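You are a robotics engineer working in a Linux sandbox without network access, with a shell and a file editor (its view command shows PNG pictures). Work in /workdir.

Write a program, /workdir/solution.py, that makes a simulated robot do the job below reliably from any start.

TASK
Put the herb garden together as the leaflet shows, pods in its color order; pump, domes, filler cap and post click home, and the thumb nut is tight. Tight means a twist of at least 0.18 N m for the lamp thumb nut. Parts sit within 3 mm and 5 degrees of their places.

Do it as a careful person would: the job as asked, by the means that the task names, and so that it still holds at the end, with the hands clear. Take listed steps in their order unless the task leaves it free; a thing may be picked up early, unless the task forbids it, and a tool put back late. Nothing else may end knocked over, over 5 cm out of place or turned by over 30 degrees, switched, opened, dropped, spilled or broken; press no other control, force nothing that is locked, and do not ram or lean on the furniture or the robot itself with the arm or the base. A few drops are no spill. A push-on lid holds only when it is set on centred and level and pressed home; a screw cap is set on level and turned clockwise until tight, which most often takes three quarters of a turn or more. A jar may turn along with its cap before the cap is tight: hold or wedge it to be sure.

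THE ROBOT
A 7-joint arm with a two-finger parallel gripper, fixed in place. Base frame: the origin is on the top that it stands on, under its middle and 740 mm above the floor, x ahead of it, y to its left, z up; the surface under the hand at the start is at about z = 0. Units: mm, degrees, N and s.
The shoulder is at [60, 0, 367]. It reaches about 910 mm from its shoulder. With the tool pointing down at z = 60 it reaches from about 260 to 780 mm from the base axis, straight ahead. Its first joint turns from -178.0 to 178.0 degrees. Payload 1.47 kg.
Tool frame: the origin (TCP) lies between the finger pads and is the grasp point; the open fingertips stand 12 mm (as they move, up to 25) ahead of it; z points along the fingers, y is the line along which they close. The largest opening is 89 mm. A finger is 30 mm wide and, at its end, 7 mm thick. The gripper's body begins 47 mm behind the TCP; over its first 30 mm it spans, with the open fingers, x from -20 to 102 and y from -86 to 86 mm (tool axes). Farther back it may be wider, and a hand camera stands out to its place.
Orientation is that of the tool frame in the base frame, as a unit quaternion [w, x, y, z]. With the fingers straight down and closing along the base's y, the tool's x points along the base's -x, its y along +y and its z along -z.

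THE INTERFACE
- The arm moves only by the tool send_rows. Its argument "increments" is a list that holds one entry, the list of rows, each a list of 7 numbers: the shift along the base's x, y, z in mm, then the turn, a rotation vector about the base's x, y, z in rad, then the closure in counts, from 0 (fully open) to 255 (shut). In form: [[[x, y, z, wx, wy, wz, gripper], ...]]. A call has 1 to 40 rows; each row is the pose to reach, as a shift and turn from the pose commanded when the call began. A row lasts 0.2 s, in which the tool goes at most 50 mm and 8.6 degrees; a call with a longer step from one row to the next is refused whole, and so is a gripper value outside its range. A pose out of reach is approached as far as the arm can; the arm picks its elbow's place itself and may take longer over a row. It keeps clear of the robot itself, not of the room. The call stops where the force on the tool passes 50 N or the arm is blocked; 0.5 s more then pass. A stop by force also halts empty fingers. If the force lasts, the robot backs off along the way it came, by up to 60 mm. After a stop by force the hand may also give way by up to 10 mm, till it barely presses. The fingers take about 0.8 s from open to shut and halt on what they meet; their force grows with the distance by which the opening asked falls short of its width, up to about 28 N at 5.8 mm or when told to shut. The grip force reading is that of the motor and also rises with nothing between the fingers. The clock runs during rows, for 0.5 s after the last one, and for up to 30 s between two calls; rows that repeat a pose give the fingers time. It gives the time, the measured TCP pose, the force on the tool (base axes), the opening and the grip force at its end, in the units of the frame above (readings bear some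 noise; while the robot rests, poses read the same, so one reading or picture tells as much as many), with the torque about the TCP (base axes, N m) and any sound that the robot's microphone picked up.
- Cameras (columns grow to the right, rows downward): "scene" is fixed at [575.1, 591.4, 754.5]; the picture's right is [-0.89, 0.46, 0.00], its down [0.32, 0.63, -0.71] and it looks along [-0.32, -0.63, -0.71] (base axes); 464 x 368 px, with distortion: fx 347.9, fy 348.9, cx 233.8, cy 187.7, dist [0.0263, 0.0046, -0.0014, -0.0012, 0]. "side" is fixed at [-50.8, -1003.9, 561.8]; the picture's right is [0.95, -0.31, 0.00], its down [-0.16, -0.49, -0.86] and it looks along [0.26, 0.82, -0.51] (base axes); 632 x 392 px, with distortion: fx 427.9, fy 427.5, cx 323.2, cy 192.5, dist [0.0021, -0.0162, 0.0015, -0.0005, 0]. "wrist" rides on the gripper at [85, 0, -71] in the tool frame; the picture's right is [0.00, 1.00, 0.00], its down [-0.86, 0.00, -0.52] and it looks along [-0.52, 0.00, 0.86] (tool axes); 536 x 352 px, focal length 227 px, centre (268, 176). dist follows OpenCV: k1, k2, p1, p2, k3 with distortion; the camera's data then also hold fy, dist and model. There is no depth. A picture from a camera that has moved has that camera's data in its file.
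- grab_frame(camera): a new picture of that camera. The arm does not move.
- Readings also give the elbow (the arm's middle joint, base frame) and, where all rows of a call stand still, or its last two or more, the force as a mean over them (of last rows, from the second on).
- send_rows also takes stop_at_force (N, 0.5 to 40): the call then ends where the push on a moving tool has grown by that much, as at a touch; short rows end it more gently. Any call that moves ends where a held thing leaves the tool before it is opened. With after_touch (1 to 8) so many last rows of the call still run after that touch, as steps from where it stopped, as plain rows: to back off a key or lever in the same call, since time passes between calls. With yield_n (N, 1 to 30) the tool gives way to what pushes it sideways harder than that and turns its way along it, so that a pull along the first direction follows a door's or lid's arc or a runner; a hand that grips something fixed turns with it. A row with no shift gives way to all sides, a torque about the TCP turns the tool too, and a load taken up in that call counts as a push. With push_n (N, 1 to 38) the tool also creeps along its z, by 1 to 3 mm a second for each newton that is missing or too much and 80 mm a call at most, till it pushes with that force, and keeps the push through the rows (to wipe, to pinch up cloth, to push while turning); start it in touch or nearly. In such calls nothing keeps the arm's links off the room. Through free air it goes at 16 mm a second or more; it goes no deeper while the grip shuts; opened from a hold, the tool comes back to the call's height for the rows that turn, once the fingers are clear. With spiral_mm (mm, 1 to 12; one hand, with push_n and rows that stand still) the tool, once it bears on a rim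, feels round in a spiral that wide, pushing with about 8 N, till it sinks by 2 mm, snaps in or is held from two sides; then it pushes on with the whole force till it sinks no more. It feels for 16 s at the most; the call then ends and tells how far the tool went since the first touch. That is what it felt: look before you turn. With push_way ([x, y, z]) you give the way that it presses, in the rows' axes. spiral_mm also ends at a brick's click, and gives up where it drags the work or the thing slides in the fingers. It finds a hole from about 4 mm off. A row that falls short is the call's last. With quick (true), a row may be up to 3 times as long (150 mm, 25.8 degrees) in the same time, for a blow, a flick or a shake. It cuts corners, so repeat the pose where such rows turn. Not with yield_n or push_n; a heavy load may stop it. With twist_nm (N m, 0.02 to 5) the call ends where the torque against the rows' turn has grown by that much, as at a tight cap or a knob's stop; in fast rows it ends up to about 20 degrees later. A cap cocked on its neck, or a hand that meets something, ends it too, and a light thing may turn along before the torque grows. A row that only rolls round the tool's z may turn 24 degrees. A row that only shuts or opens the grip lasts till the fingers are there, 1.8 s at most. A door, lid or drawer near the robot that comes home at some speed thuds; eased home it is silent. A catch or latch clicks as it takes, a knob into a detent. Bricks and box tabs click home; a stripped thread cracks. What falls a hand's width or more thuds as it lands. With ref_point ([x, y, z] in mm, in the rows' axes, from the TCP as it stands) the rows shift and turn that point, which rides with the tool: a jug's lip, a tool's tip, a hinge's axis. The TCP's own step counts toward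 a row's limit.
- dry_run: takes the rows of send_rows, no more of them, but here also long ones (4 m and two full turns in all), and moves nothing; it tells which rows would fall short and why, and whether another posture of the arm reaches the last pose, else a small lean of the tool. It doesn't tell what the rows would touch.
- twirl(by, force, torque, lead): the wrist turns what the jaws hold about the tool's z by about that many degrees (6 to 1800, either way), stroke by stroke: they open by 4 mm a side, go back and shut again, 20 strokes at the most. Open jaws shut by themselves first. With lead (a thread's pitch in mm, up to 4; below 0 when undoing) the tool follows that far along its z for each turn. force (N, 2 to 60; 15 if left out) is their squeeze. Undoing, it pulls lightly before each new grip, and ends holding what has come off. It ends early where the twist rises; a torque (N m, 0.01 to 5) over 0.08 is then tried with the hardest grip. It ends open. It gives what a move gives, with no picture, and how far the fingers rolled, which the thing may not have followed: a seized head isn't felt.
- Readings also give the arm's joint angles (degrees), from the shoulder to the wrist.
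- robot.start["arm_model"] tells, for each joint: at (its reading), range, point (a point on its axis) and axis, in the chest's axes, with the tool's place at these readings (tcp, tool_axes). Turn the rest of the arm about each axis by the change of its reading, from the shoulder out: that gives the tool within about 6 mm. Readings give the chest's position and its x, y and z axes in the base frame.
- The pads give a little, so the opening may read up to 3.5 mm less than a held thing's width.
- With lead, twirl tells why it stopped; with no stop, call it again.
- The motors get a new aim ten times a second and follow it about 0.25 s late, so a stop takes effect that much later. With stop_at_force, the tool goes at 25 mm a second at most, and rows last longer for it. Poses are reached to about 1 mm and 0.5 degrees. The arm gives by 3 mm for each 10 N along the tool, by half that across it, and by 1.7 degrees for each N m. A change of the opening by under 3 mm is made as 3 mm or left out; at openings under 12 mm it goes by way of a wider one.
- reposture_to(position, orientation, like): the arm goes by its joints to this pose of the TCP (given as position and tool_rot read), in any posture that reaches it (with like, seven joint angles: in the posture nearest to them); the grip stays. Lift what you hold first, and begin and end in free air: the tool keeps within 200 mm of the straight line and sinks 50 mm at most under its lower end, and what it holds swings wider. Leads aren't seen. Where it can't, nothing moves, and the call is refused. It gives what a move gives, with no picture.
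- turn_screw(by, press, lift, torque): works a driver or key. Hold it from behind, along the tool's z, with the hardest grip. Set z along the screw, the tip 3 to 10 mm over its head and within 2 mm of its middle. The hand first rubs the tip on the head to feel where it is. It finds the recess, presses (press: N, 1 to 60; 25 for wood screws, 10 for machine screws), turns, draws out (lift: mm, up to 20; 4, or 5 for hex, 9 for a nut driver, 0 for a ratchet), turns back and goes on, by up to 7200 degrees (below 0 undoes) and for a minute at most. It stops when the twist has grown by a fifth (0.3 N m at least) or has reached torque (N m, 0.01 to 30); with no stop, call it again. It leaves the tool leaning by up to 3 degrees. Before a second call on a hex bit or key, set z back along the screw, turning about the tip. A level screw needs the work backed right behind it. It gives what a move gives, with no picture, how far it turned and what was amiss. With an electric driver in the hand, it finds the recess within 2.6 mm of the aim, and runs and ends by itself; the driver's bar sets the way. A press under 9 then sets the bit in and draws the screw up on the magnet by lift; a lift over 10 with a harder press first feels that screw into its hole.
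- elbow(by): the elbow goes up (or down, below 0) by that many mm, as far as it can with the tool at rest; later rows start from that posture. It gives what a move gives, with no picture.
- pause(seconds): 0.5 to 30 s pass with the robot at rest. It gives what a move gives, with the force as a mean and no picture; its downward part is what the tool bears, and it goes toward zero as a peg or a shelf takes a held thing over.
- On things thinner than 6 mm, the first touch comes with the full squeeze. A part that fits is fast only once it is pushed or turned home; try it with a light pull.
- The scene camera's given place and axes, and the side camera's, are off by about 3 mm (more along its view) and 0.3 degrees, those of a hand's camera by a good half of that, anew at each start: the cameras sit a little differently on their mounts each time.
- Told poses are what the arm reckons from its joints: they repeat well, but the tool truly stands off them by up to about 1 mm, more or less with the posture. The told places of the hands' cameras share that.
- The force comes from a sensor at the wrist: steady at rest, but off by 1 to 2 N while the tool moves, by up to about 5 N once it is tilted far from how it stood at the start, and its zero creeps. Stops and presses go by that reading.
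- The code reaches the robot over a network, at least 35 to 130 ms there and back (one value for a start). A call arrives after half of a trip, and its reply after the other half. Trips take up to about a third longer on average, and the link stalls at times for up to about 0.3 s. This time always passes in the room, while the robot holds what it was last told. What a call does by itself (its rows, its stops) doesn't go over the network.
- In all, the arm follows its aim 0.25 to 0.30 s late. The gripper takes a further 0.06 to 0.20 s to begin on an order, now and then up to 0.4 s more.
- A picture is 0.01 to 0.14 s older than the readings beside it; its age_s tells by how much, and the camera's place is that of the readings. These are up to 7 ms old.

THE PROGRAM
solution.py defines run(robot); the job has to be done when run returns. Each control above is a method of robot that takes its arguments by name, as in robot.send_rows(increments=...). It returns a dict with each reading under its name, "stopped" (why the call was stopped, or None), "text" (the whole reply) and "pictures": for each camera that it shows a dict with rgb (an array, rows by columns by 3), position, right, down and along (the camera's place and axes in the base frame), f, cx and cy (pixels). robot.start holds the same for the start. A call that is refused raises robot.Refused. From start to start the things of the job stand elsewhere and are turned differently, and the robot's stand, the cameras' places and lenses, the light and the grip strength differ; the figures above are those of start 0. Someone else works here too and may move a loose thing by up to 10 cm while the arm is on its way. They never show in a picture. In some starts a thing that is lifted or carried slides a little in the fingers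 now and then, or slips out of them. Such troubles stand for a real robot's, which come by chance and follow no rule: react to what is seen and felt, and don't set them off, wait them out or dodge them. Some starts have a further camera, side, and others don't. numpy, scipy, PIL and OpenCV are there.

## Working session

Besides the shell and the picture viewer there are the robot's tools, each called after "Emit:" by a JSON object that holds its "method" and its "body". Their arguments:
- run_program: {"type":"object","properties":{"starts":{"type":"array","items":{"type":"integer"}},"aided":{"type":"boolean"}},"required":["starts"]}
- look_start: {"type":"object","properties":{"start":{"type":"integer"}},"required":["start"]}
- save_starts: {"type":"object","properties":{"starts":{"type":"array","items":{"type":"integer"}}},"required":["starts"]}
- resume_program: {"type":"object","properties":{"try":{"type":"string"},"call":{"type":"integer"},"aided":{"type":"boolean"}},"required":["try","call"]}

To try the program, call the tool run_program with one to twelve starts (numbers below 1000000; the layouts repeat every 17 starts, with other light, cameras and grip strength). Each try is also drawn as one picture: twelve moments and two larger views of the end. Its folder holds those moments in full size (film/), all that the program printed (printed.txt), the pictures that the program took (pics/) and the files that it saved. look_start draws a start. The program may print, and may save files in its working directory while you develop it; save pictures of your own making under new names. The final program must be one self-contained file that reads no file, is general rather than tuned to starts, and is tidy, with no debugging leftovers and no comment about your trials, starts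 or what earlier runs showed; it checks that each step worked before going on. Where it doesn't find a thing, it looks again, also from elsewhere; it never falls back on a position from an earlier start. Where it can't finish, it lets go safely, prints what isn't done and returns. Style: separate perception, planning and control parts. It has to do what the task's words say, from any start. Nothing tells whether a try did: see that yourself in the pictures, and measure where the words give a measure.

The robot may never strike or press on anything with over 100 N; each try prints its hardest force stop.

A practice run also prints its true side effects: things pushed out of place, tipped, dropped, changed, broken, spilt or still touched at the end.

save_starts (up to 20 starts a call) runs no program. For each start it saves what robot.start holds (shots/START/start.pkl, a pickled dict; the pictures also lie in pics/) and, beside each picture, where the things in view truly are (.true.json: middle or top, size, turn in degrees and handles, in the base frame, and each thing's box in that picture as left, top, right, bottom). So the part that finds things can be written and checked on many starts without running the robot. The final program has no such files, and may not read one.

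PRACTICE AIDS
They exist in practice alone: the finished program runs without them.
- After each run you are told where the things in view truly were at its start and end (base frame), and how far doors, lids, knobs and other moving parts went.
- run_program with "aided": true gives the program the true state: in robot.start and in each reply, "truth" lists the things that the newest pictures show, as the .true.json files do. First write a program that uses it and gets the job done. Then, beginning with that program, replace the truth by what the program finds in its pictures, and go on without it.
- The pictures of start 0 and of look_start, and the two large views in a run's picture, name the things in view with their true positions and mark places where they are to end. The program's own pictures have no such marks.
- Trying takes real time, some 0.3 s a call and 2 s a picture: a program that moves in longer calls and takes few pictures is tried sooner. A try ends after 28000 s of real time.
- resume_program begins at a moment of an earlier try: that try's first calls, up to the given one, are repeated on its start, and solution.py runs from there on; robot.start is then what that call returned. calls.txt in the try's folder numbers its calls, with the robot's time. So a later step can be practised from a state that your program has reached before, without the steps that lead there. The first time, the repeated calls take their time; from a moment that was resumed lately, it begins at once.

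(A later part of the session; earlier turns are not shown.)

Emit:
{"method": "run_program", "body": {"starts": [239,238,240,241,242,243,244,245]}}

```text
start 239: the program ran to its end; ended at 1207 s after 660 calls; force stops 0; side effects: none; picture: runs/054_start239/film.png
truly, at the start (base frame, mm): herb garden tank middle [413.0, -7.0, 44.0], turned -44.0 degrees; planting deck middle [256.0, 214.0, 18.0], turned 50.0 degrees; grow basket middle [494.0, -366.0, 29.0], turned -99.0 degrees; basil seed pod middle [853.0, -187.0, 32.0], turned 165.0 degrees; grow basket middle [282.0, -138.0, 29.0], turned -11.0 degrees; chive seed pod middle [422.0, -195.0, 32.0], turned 116.0 degrees; grow basket middle [605.0, -245.0, 29.0], turned -54.0 degrees; dill seed pod middle [805.0, -253.0, 32.0], turned -149.0 degrees; grow basket middle [750.0, -435.0, 29.0], turned 48.0 degrees; thyme seed pod middle [779.0, 4.0, 32.0], turned -132.0 degrees; water gauge middle [721.0, -157.0, 57.0], turned -50.0 degrees; grow lamp middle [535.0, 97.0, 12.0], turned -45.0 degrees; water pump middle [641.0, -388.0, 20.0], turned 134.0 degrees; grow dome middle [103.0, 401.0, 19.0], turned 59.0 degrees; grow dome middle [93.0, 258.0, 19.0], turned 173.0 degrees; grow dome middle [153.0, 320.0, 19.0], turned -41.0 degrees
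truly, at the end (base frame, mm): herb garden tank middle [413.0, -7.0, 44.0], turned -44.0 degrees; planting deck middle [401.0, -18.0, 97.0], turned -44.0 degrees; grow basket middle [340.0, 74.0, 79.0], turned 156.0 degrees; basil seed pod middle [340.0, 74.0, 86.0], turned -89.0 degrees; grow basket middle [443.0, -27.0, 79.0], turned -160.0 degrees; chive seed pod middle [392.0, 24.0, 86.0], turned 85.0 degrees; grow basket middle [392.0, 24.0, 79.0], turned -118.0 degrees; dill seed pod middle [443.0, -26.0, 86.0], turned 123.0 degrees; grow basket middle [495.0, -76.0, 79.0], turned -29.0 degrees; thyme seed pod middle [495.0, -77.0, 86.0], turned 166.0 degrees; water gauge middle [300.0, 33.0, 81.0], turned 111.0 degrees; grow lamp middle [435.0, 16.0, 232.0], turned -45.0 degrees; water pump middle [398.0, -22.0, 31.0], turned -44.0 degrees; grow dome middle [340.0, 74.0, 114.0], turned 150.0 degrees; grow dome middle [495.0, -76.0, 114.0], turned 68.0 degrees; grow dome middle [443.0, -27.0, 114.0], turned -159.0 degrees
The herb garden is put together.

start 238: the program ran to its end; ended at 1791 s after 915 calls; force stops 0; side effects: none; picture: runs/054_start238/film.png
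truly, at the start (base frame, mm): herb garden tank middle [250.0, -92.0, 44.0], turned -84.0 degrees; planting deck middle [315.0, 165.0, 18.0], turned 0.0 degrees; grow basket middle [-5.0, -373.0, 29.0], turned -31.0 degrees; basil seed pod middle [396.0, -467.0, 32.0], turned 131.0 degrees; grow basket middle [165.0, -299.0, 29.0], turned -177.0 degrees; chive seed pod middle [558.0, -347.0, 32.0], turned -111.0 degrees; grow basket middle [129.0, -492.0, 29.0], turned -76.0 degrees; dill seed pod middle [62.0, -473.0, 32.0], turned 69.0 degrees; grow basket middle [222.0, -417.0, 29.0], turned 53.0 degrees; thyme seed pod middle [137.0, -605.0, 32.0], turned 112.0 degrees; water gauge middle [397.0, -383.0, 57.0], turned -94.0 degrees; grow lamp middle [438.0, -95.0, 12.0], turned -95.0 degrees; water pump middle [101.0, -229.0, 20.0], turned -152.0 degrees; grow dome middle [203.0, 290.0, 19.0], turned -69.0 degrees; grow dome middle [314.0, 334.0, 19.0], turned -168.0 degrees; grow dome middle [435.0, 313.0, 19.0], turned 102.0 degrees
truly, at the end (base frame, mm): herb garden tank middle [250.0, -90.0, 44.0], turned -84.0 degrees; planting deck middle [234.0, -92.0, 97.0], turned -84.0 degrees; grow basket middle [251.0, -53.0, 79.0], turned 65.0 degrees; basil seed pod middle [244.0, 17.0, 86.0], turned -163.0 degrees; grow basket middle [265.0, -199.0, 79.0], turned -129.0 degrees; chive seed pod middle [251.0, -53.0, 86.0], turned -46.0 degrees; grow basket middle [258.0, -126.0, 79.0], turned -26.0 degrees; dill seed pod middle [258.0, -127.0, 86.0], turned 120.0 degrees; grow basket middle [245.0, 17.0, 79.0], turned 126.0 degrees; thyme seed pod middle [265.0, -198.0, 86.0], turned 94.0 degrees; water gauge middle [189.0, 12.0, 81.0], turned -47.0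 degrees; grow lamp middle [282.0, -87.0, 232.0], turned -85.0 degrees; water pump middle [229.0, -92.0, 31.0], turned -84.0 degrees; grow dome middle [258.0, -126.0, 114.0], turned -168.0 degrees; grow dome middle [245.0, 17.0, 114.0], turned 152.0 degrees; grow dome middle [251.0, -53.0, 114.0], turned 18.0 degrees
deck: the deck does not go into the tank
deck: the deck does not go into the tank
basket 1: the jaws shut to 0 mm instead of 40 mm
The herb garden is put together.

start 240: the program ran to its end; ended at 1216 s after 693 calls; force stops 0; side effects: none; picture: runs/054_start240/film.png
truly, at the start (base frame, mm): herb garden tank middle [281.0, -306.0, 44.0], turned -82.0 degrees; planting deck middle [311.0, -39.0, 18.0], turned -7.0 degrees; grow basket middle [202.0, -528.0, 29.0], turned -91.0 degrees; basil seed pod middle [180.0, -681.0, 32.0], turned 87.0 degrees; grow basket middle [-2.0, -498.0, 29.0], turned -29.0 degrees; chive seed pod middle [103.0, -359.0, 32.0], turned 18.0 degrees; grow basket middle [113.0, -608.0, 29.0], turned 131.0 degrees; dill seed pod middle [444.0, -657.0, 32.0], turned 105.0 degrees; grow basket middle [215.0, -608.0, 29.0], turned 4.0 degrees; thyme seed pod middle [500.0, -628.0, 32.0], turned -170.0 degrees; water gauge middle [424.0, -583.0, 57.0], turned -97.0 degrees; grow lamp middle [446.0, -310.0, 12.0], turned -90.0 degrees; water pump middle [254.0, -782.0, 20.0], turned 100.0 degrees; grow dome middle [346.0, 228.0, 19.0], turned 1.0 degrees; grow dome middle [222.0, 102.0, 19.0], turned -114.0 degrees; grow dome middle [349.0, 119.0, 19.0], turned -117.0 degrees
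truly, at the end (base frame, mm): herb garden tank middle [281.0, -305.0, 44.0], turned -82.0 degrees; planting deck middle [265.0, -307.0, 97.0], turned -82.0 degrees; grow basket middle [282.0, -269.0, 79.0], turned 52.0 degrees; basil seed pod middle [272.0, -198.0, 86.0], turned 84.0 degrees; grow basket middle [271.0, -196.0, 79.0], turned -67.0 degrees; chive seed pod middle [282.0, -270.0, 86.0], turned 131.0 degrees; grow basket middle [291.0, -340.0, 79.0], turned 4.0 degrees; dill seed pod middle [291.0, -340.0, 86.0], turned -157.0 degrees; grow basket middle [302.0, -411.0, 79.0], turned -19.0 degrees; thyme seed pod middle [302.0, -412.0, 86.0], turned -118.0 degrees; water gauge middle [216.0, -205.0, 81.0], turned -28.0 degrees; grow lamp middle [312.0, -301.0, 232.0], turned -83.0 degrees; water pump middle [260.0, -308.0, 31.0], turned 98.0 degrees; grow dome middle [282.0, -269.0, 114.0], turned -124.0 degrees; grow dome middle [302.0, -411.0, 114.0], turned 118.0 degrees; grow dome middle [291.0, -340.0, 114.0], turned 115.0 degrees
dome 2: the part is not where it was
The herb garden is put together.

start 241: the program ran to its end; ended at 1208 s after 680 calls; force stops 0; side effects: none; picture: runs/054_start241/film.png
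truly, at the start (base frame, mm): herb garden tank middle [332.0, 56.0, 44.0], turned -37.0 degrees; planting deck middle [188.0, 275.0, 18.0], turned 45.0 degrees; grow basket middle [581.0, -232.0, 29.0], turned 34.0 degrees; basil seed pod middle [698.0, -325.0, 32.0], turned -178.0 degrees; grow basket middle [696.0, 4.0, 29.0], turned 169.0 degrees; chive seed pod middle [402.0, -298.0, 32.0], turned 78.0 degrees; grow basket middle [261.0, -330.0, 29.0], turned 53.0 degrees; dill seed pod middle [467.0, -267.0, 32.0], turned 151.0 degrees; grow basket middle [753.0, -158.0, 29.0], turned 14.0 degrees; thyme seed pod middle [801.0, -13.0, 32.0], turned 168.0 degrees; water gauge middle [644.0, -64.0, 57.0], turned -42.0 degrees; grow lamp middle [464.0, 167.0, 12.0], turned -45.0 degrees; water pump middle [552.0, -450.0, 20.0], turned -135.0 degrees; grow dome middle [-20.0, 339.0, 19.0], turned 173.0 degrees; grow dome middle [115.0, 505.0, 19.0], turned 85.0 degrees; grow dome middle [65.0, 378.0, 19.0], turned 180.0 degrees
truly, at the end (base frame, mm): herb garden tank middle [331.0, 55.0, 44.0], turned -37.0 degrees; planting deck middle [321.0, 43.0, 97.0], turned -37.0 degrees; grow basket middle [305.0, 83.0, 79.0], turned 121.0 degrees; basil seed pod middle [248.0, 127.0, 86.0], turned 32.0 degrees; grow basket middle [363.0, 38.0, 79.0], turned -94.0 degrees; chive seed pod middle [306.0, 83.0, 86.0], turned 164.0 degrees; grow basket middle [248.0, 126.0, 79.0], turned 157.0 degrees; dill seed pod middle [362.0, 39.0, 86.0], turned 68.0 degrees; grow basket middle [420.0, -5.0, 79.0], turned 174.0 degrees; thyme seed pod middle [420.0, -6.0, 86.0], turned 57.0 degrees; water gauge middle [213.0, 80.0, 81.0], turned 39.0 degrees; grow lamp middle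 [350.0, 81.0, 232.0], turned -38.0 degrees; water pump middle [318.0, 39.0, 31.0], turned -37.0 degrees; grow dome middle [305.0, 83.0, 114.0], turned 112.0 degrees; grow dome middle [363.0, 38.0, 114.0], turned -102.0 degrees; grow dome middle [248.0, 126.0, 114.0], turned 127.0 degrees
The herb garden is put together.

start 242: the program ran to its end; ended at 1453 s after 792 calls; force stops 0; side effects: none; picture: runs/054_start242/film.png
truly, at the start (base frame, mm): herb garden tank middle [281.0, -114.0, 44.0], turned -88.0 degrees; planting deck middle [294.0, 159.0, 18.0], turned 3.0 degrees; grow basket middle [214.0, -333.0, 29.0], turned 58.0 degrees; basil seed pod middle [449.0, -270.0, 32.0], turned 34.0 degrees; grow basket middle [28.0, -324.0, 29.0], turned 169.0 degrees; chive seed pod middle [177.0, -511.0, 32.0], turned 105.0 degrees; grow basket middle [224.0, -437.0, 29.0], turned -83.0 degrees; dill seed pod middle [98.0, -556.0, 32.0], turned -90.0 degrees; grow basket middle [352.0, -660.0, 29.0], turned 106.0 degrees; thyme seed pod middle [90.0, -168.0, 32.0], turned 133.0 degrees; water gauge middle [406.0, -418.0, 57.0], turned -94.0 degrees; grow lamp middle [443.0, -98.0, 12.0], turned -90.0 degrees; water pump middle [495.0, -582.0, 20.0], turned 138.0 degrees; grow dome middle [67.0, 291.0, 19.0], turned -62.0 degrees; grow dome middle [167.0, 319.0, 19.0], turned 6.0 degrees; grow dome middle [559.0, 229.0, 19.0], turned -129.0 degrees
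truly, at the end (base frame, mm): herb garden tank middle [281.0, -113.0, 44.0], turned -88.0 degrees; planting deck middle [265.0, -113.0, 97.0], turned -88.0 degrees; grow basket middle [285.0, -75.0, 79.0], turned 107.0 degrees; basil seed pod middle [284.0, -4.0, 86.0], turned -9.0 degrees; grow basket middle [288.0, -149.0, 79.0], turned 111.0 degrees; chive seed pod middle [285.0, -75.0, 86.0], turned -176.0 degrees; grow basket middle [284.0, -5.0, 79.0], turned -20.0 degrees; dill seed pod middle [289.0, -149.0, 86.0], turned 137.0 degrees; grow basket middle [291.0, -220.0, 79.0], turned -13.0 degrees; thyme seed pod middle [291.0, -220.0, 86.0], turned -180.0 degrees; water gauge middle [227.0, -6.0, 81.0], turned -50.0 degrees; grow lamp middle [312.0, -112.0, 232.0], turned -89.0 degrees; water pump middle [260.0, -114.0, 31.0], turned 92.0 degrees; grow dome middle [288.0, -149.0, 114.0], turned 165.0 degrees; grow dome middle [285.0, -75.0, 114.0], turned -116.0 degrees; grow dome middle [291.0, -220.0, 114.0], turned 172.0 degrees
deck: the jaws shut to 0 mm instead of 12 mm
The herb garden is put together.

start 243: the program ran to its end; ended at 1132 s after 641 calls; force stops 0; side effects: none; picture: runs/054_start243/film.png
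truly, at the start (base frame, mm): herb garden tank middle [390.0, -10.0, 44.0], turned -53.0 degrees; planting deck middle [247.0, 198.0, 18.0], turned 45.0 degrees; grow basket middle [577.0, -480.0, 29.0], turned -89.0 degrees; basil seed pod middle [688.0, -387.0, 32.0], turned -153.0 degrees; grow basket middle [544.0, -322.0, 29.0], turned 144.0 degrees; chive seed pod middle [848.0, -75.0, 32.0], turned 7.0 degrees; grow basket middle [481.0, -377.0, 29.0], turned 79.0 degrees; dill seed pod middle [579.0, -238.0, 32.0], turned 128.0 degrees; grow basket middle [825.0, -186.0, 29.0], turned 96.0 degrees; thyme seed pod middle [387.0, -247.0, 32.0], turned 11.0 degrees; water gauge middle [727.0, -146.0, 57.0], turned -59.0 degrees; grow lamp middle [536.0, 89.0, 12.0], turned -45.0 degrees; water pump middle [284.0, -172.0, 20.0], turned 100.0 degrees; grow dome middle [80.0, 248.0, 19.0], turned -67.0 degrees; grow dome middle [86.0, 367.0, 19.0], turned 81.0 degrees; grow dome middle [169.0, 306.0, 19.0], turned -56.0 degrees
truly, at the end (base frame, mm): herb garden tank middle [390.0, -10.0, 44.0], turned -53.0 degrees; planting deck middle [376.0, -19.0, 97.0], turned -53.0 degrees; grow basket middle [416.0, -35.0, 79.0], turned -171.0 degrees; basil seed pod middle [330.0, 80.0, 86.0], turned 134.0 degrees; grow basket middle [373.0, 24.0, 79.0], turned -151.0 degrees; chive seed pod middle [372.0, 25.0, 86.0], turned -176.0 degrees; grow basket middle [329.0, 79.0, 79.0], turned 41.0 degrees; dill seed pod middle [417.0, -35.0, 86.0], turned -135.0 degrees; grow basket middle [460.0, -93.0, 79.0], turned -179.0 degrees; thyme seed pod middle [459.0, -93.0, 86.0], turned -146.0 degrees; water gauge middle [284.0, 46.0, 81.0], turned 80.0 degrees; grow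 lamp middle [415.0, 10.0, 232.0], turned -54.0 degrees; water pump middle [373.0, -22.0, 31.0], turned -52.0 degrees; grow dome middle [460.0, -93.0, 114.0], turned -179.0 degrees; grow dome middle [373.0, 24.0, 114.0], turned 143.0 degrees; grow dome middle [416.0, -35.0, 114.0], turned -155.0 degrees
The herb garden is put together.

start 244: the program ran to its end; ended at 1307 s after 729 calls; force stops 0; side effects: none; picture: runs/054_start244/film.png
truly, at the start (base frame, mm): herb garden tank middle [263.0, -174.0, 44.0], turned -92.0 degrees; planting deck middle [316.0, 77.0, 18.0], turned 2.0 degrees; grow basket middle [99.0, -266.0, 29.0], turned -121.0 degrees; basil seed pod middle [238.0, -588.0, 32.0], turned -40.0 degrees; grow basket middle [176.0, -498.0, 29.0], turned -116.0 degrees; chive seed pod middle [87.0, -353.0, 32.0], turned 95.0 degrees; grow basket middle [5.0, -627.0, 29.0], turned -113.0 degrees; dill seed pod middle [121.0, -585.0, 32.0], turned -60.0 degrees; grow basket middle [425.0, -586.0, 29.0], turned 104.0 degrees; thyme seed pod middle [238.0, -688.0, 32.0], turned 86.0 degrees; water gauge middle [411.0, -476.0, 57.0], turned -99.0 degrees; grow lamp middle [433.0, -182.0, 12.0], turned -88.0 degrees; water pump middle [174.0, -407.0, 20.0], turned 171.0 degrees; grow dome middle [174.0, 205.0, 19.0], turned -78.0 degrees; grow dome middle [349.0, 248.0, 19.0], turned 77.0 degrees; grow dome middle [527.0, 105.0, 19.0], turned 46.0 degrees
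truly, at the end (base frame, mm): herb garden tank middle [263.0, -174.0, 44.0], turned -92.0 degrees; planting deck middle [247.0, -174.0, 97.0], turned -92.0 degrees; grow basket middle [270.0, -139.0, 79.0], turned -63.0 degrees; basil seed pod middle [273.0, -67.0, 86.0], turned -13.0 degrees; grow basket middle [272.0, -68.0, 79.0], turned -74.0 degrees; chive seed pod middle [270.0, -139.0, 86.0], turned 153.0 degrees; grow basket middle [268.0, -211.0, 79.0], turned -99.0 degrees; dill seed pod middle [269.0, -211.0, 86.0], turned -77.0 degrees; grow basket middle [266.0, -283.0, 79.0], turned 177.0 degrees; thyme seed pod middle [266.0, -282.0, 86.0], turned -32.0 degrees; water gauge middle [216.0, -65.0, 81.0], turned -14.0 degrees; grow lamp middle [295.0, -174.0, 232.0], turned -93.0 degrees; water pump middle [242.0, -173.0, 31.0], turned -92.0 degrees; grow dome middle [266.0, -283.0, 114.0], turned -156.0 degrees; grow dome middle [272.0, -68.0, 114.0], turned 30.0 degrees; grow dome middle [270.0, -139.0, 114.0], turned 12.0 degrees
The herb garden is put together.

start 245: the program ran to its end; ended at 1432 s after 761 calls; force stops 0; side effects: none; picture: runs/054_start245/film.png
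truly, at the start (base frame, mm): herb garden tank middle [287.0, -93.0, 44.0], turned -88.0 degrees; planting deck middle [240.0, 169.0, 18.0], turned -3.0 degrees; grow basket middle [247.0, -313.0, 29.0], turned -91.0 degrees; basil seed pod middle [144.0, -401.0, 32.0], turned 59.0 degrees; grow basket middle [208.0, -634.0, 29.0], turned 100.0 degrees; chive seed pod middle [481.0, -461.0, 32.0], turned -76.0 degrees; grow basket middle [117.0, -187.0, 29.0], turned -46.0 degrees; dill seed pod middle [381.0, -624.0, 32.0], turned 76.0 degrees; grow basket middle [412.0, -517.0, 29.0], turned -113.0 degrees; thyme seed pod middle [127.0, -282.0, 32.0], turned -117.0 degrees; water gauge middle [423.0, -380.0, 57.0], turned -79.0 degrees; grow lamp middle [446.0, -121.0, 12.0], turned -92.0 degrees; water pump middle [50.0, -409.0, 20.0], turned -119.0 degrees; grow dome middle [158.0, 322.0, 19.0], turned 104.0 degrees; grow dome middle [237.0, 354.0, 19.0], turned 74.0 degrees; grow dome middle [514.0, 243.0, 19.0], turned -127.0 degrees
truly, at the end (base frame, mm): herb garden tank middle [288.0, -94.0, 44.0], turned -87.0 degrees; planting deck middle [272.0, -94.0, 97.0], turned -88.0 degrees; grow basket middle [289.0, 15.0, 79.0], turned -34.0 degrees; basil seed pod middle [289.0, 16.0, 86.0], turned 137.0 degrees; grow basket middle [296.0, -127.0, 79.0], turned 109.0 degrees; chive seed pod middle [293.0, -57.0, 86.0], turned -76.0 degrees; grow basket middle [299.0, -201.0, 79.0], turned 31.0 degrees; dill seed pod middle [297.0, -127.0, 86.0], turned -9.0 degrees; grow basket middle [293.0, -57.0, 79.0], turned -98.0 degrees; thyme seed pod middle [300.0, -201.0, 86.0], turned 86.0 degrees; water gauge middle [233.0, 13.0, 81.0], turned -32.0 degrees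; grow lamp middle [319.0, -92.0, 232.0], turned -89.0 degrees; water pump middle [267.0, -94.0, 31.0], turned 92.0 degrees; grow dome middle [299.0, -201.0, 114.0], turned -73.0 degrees; grow dome middle [289.0, 15.0, 114.0], turned 17.0 degrees; grow dome middle [296.0, -127.0, 114.0], turned 172.0 degrees
red pod: the part has left the fingers
The herb garden is put together.
```

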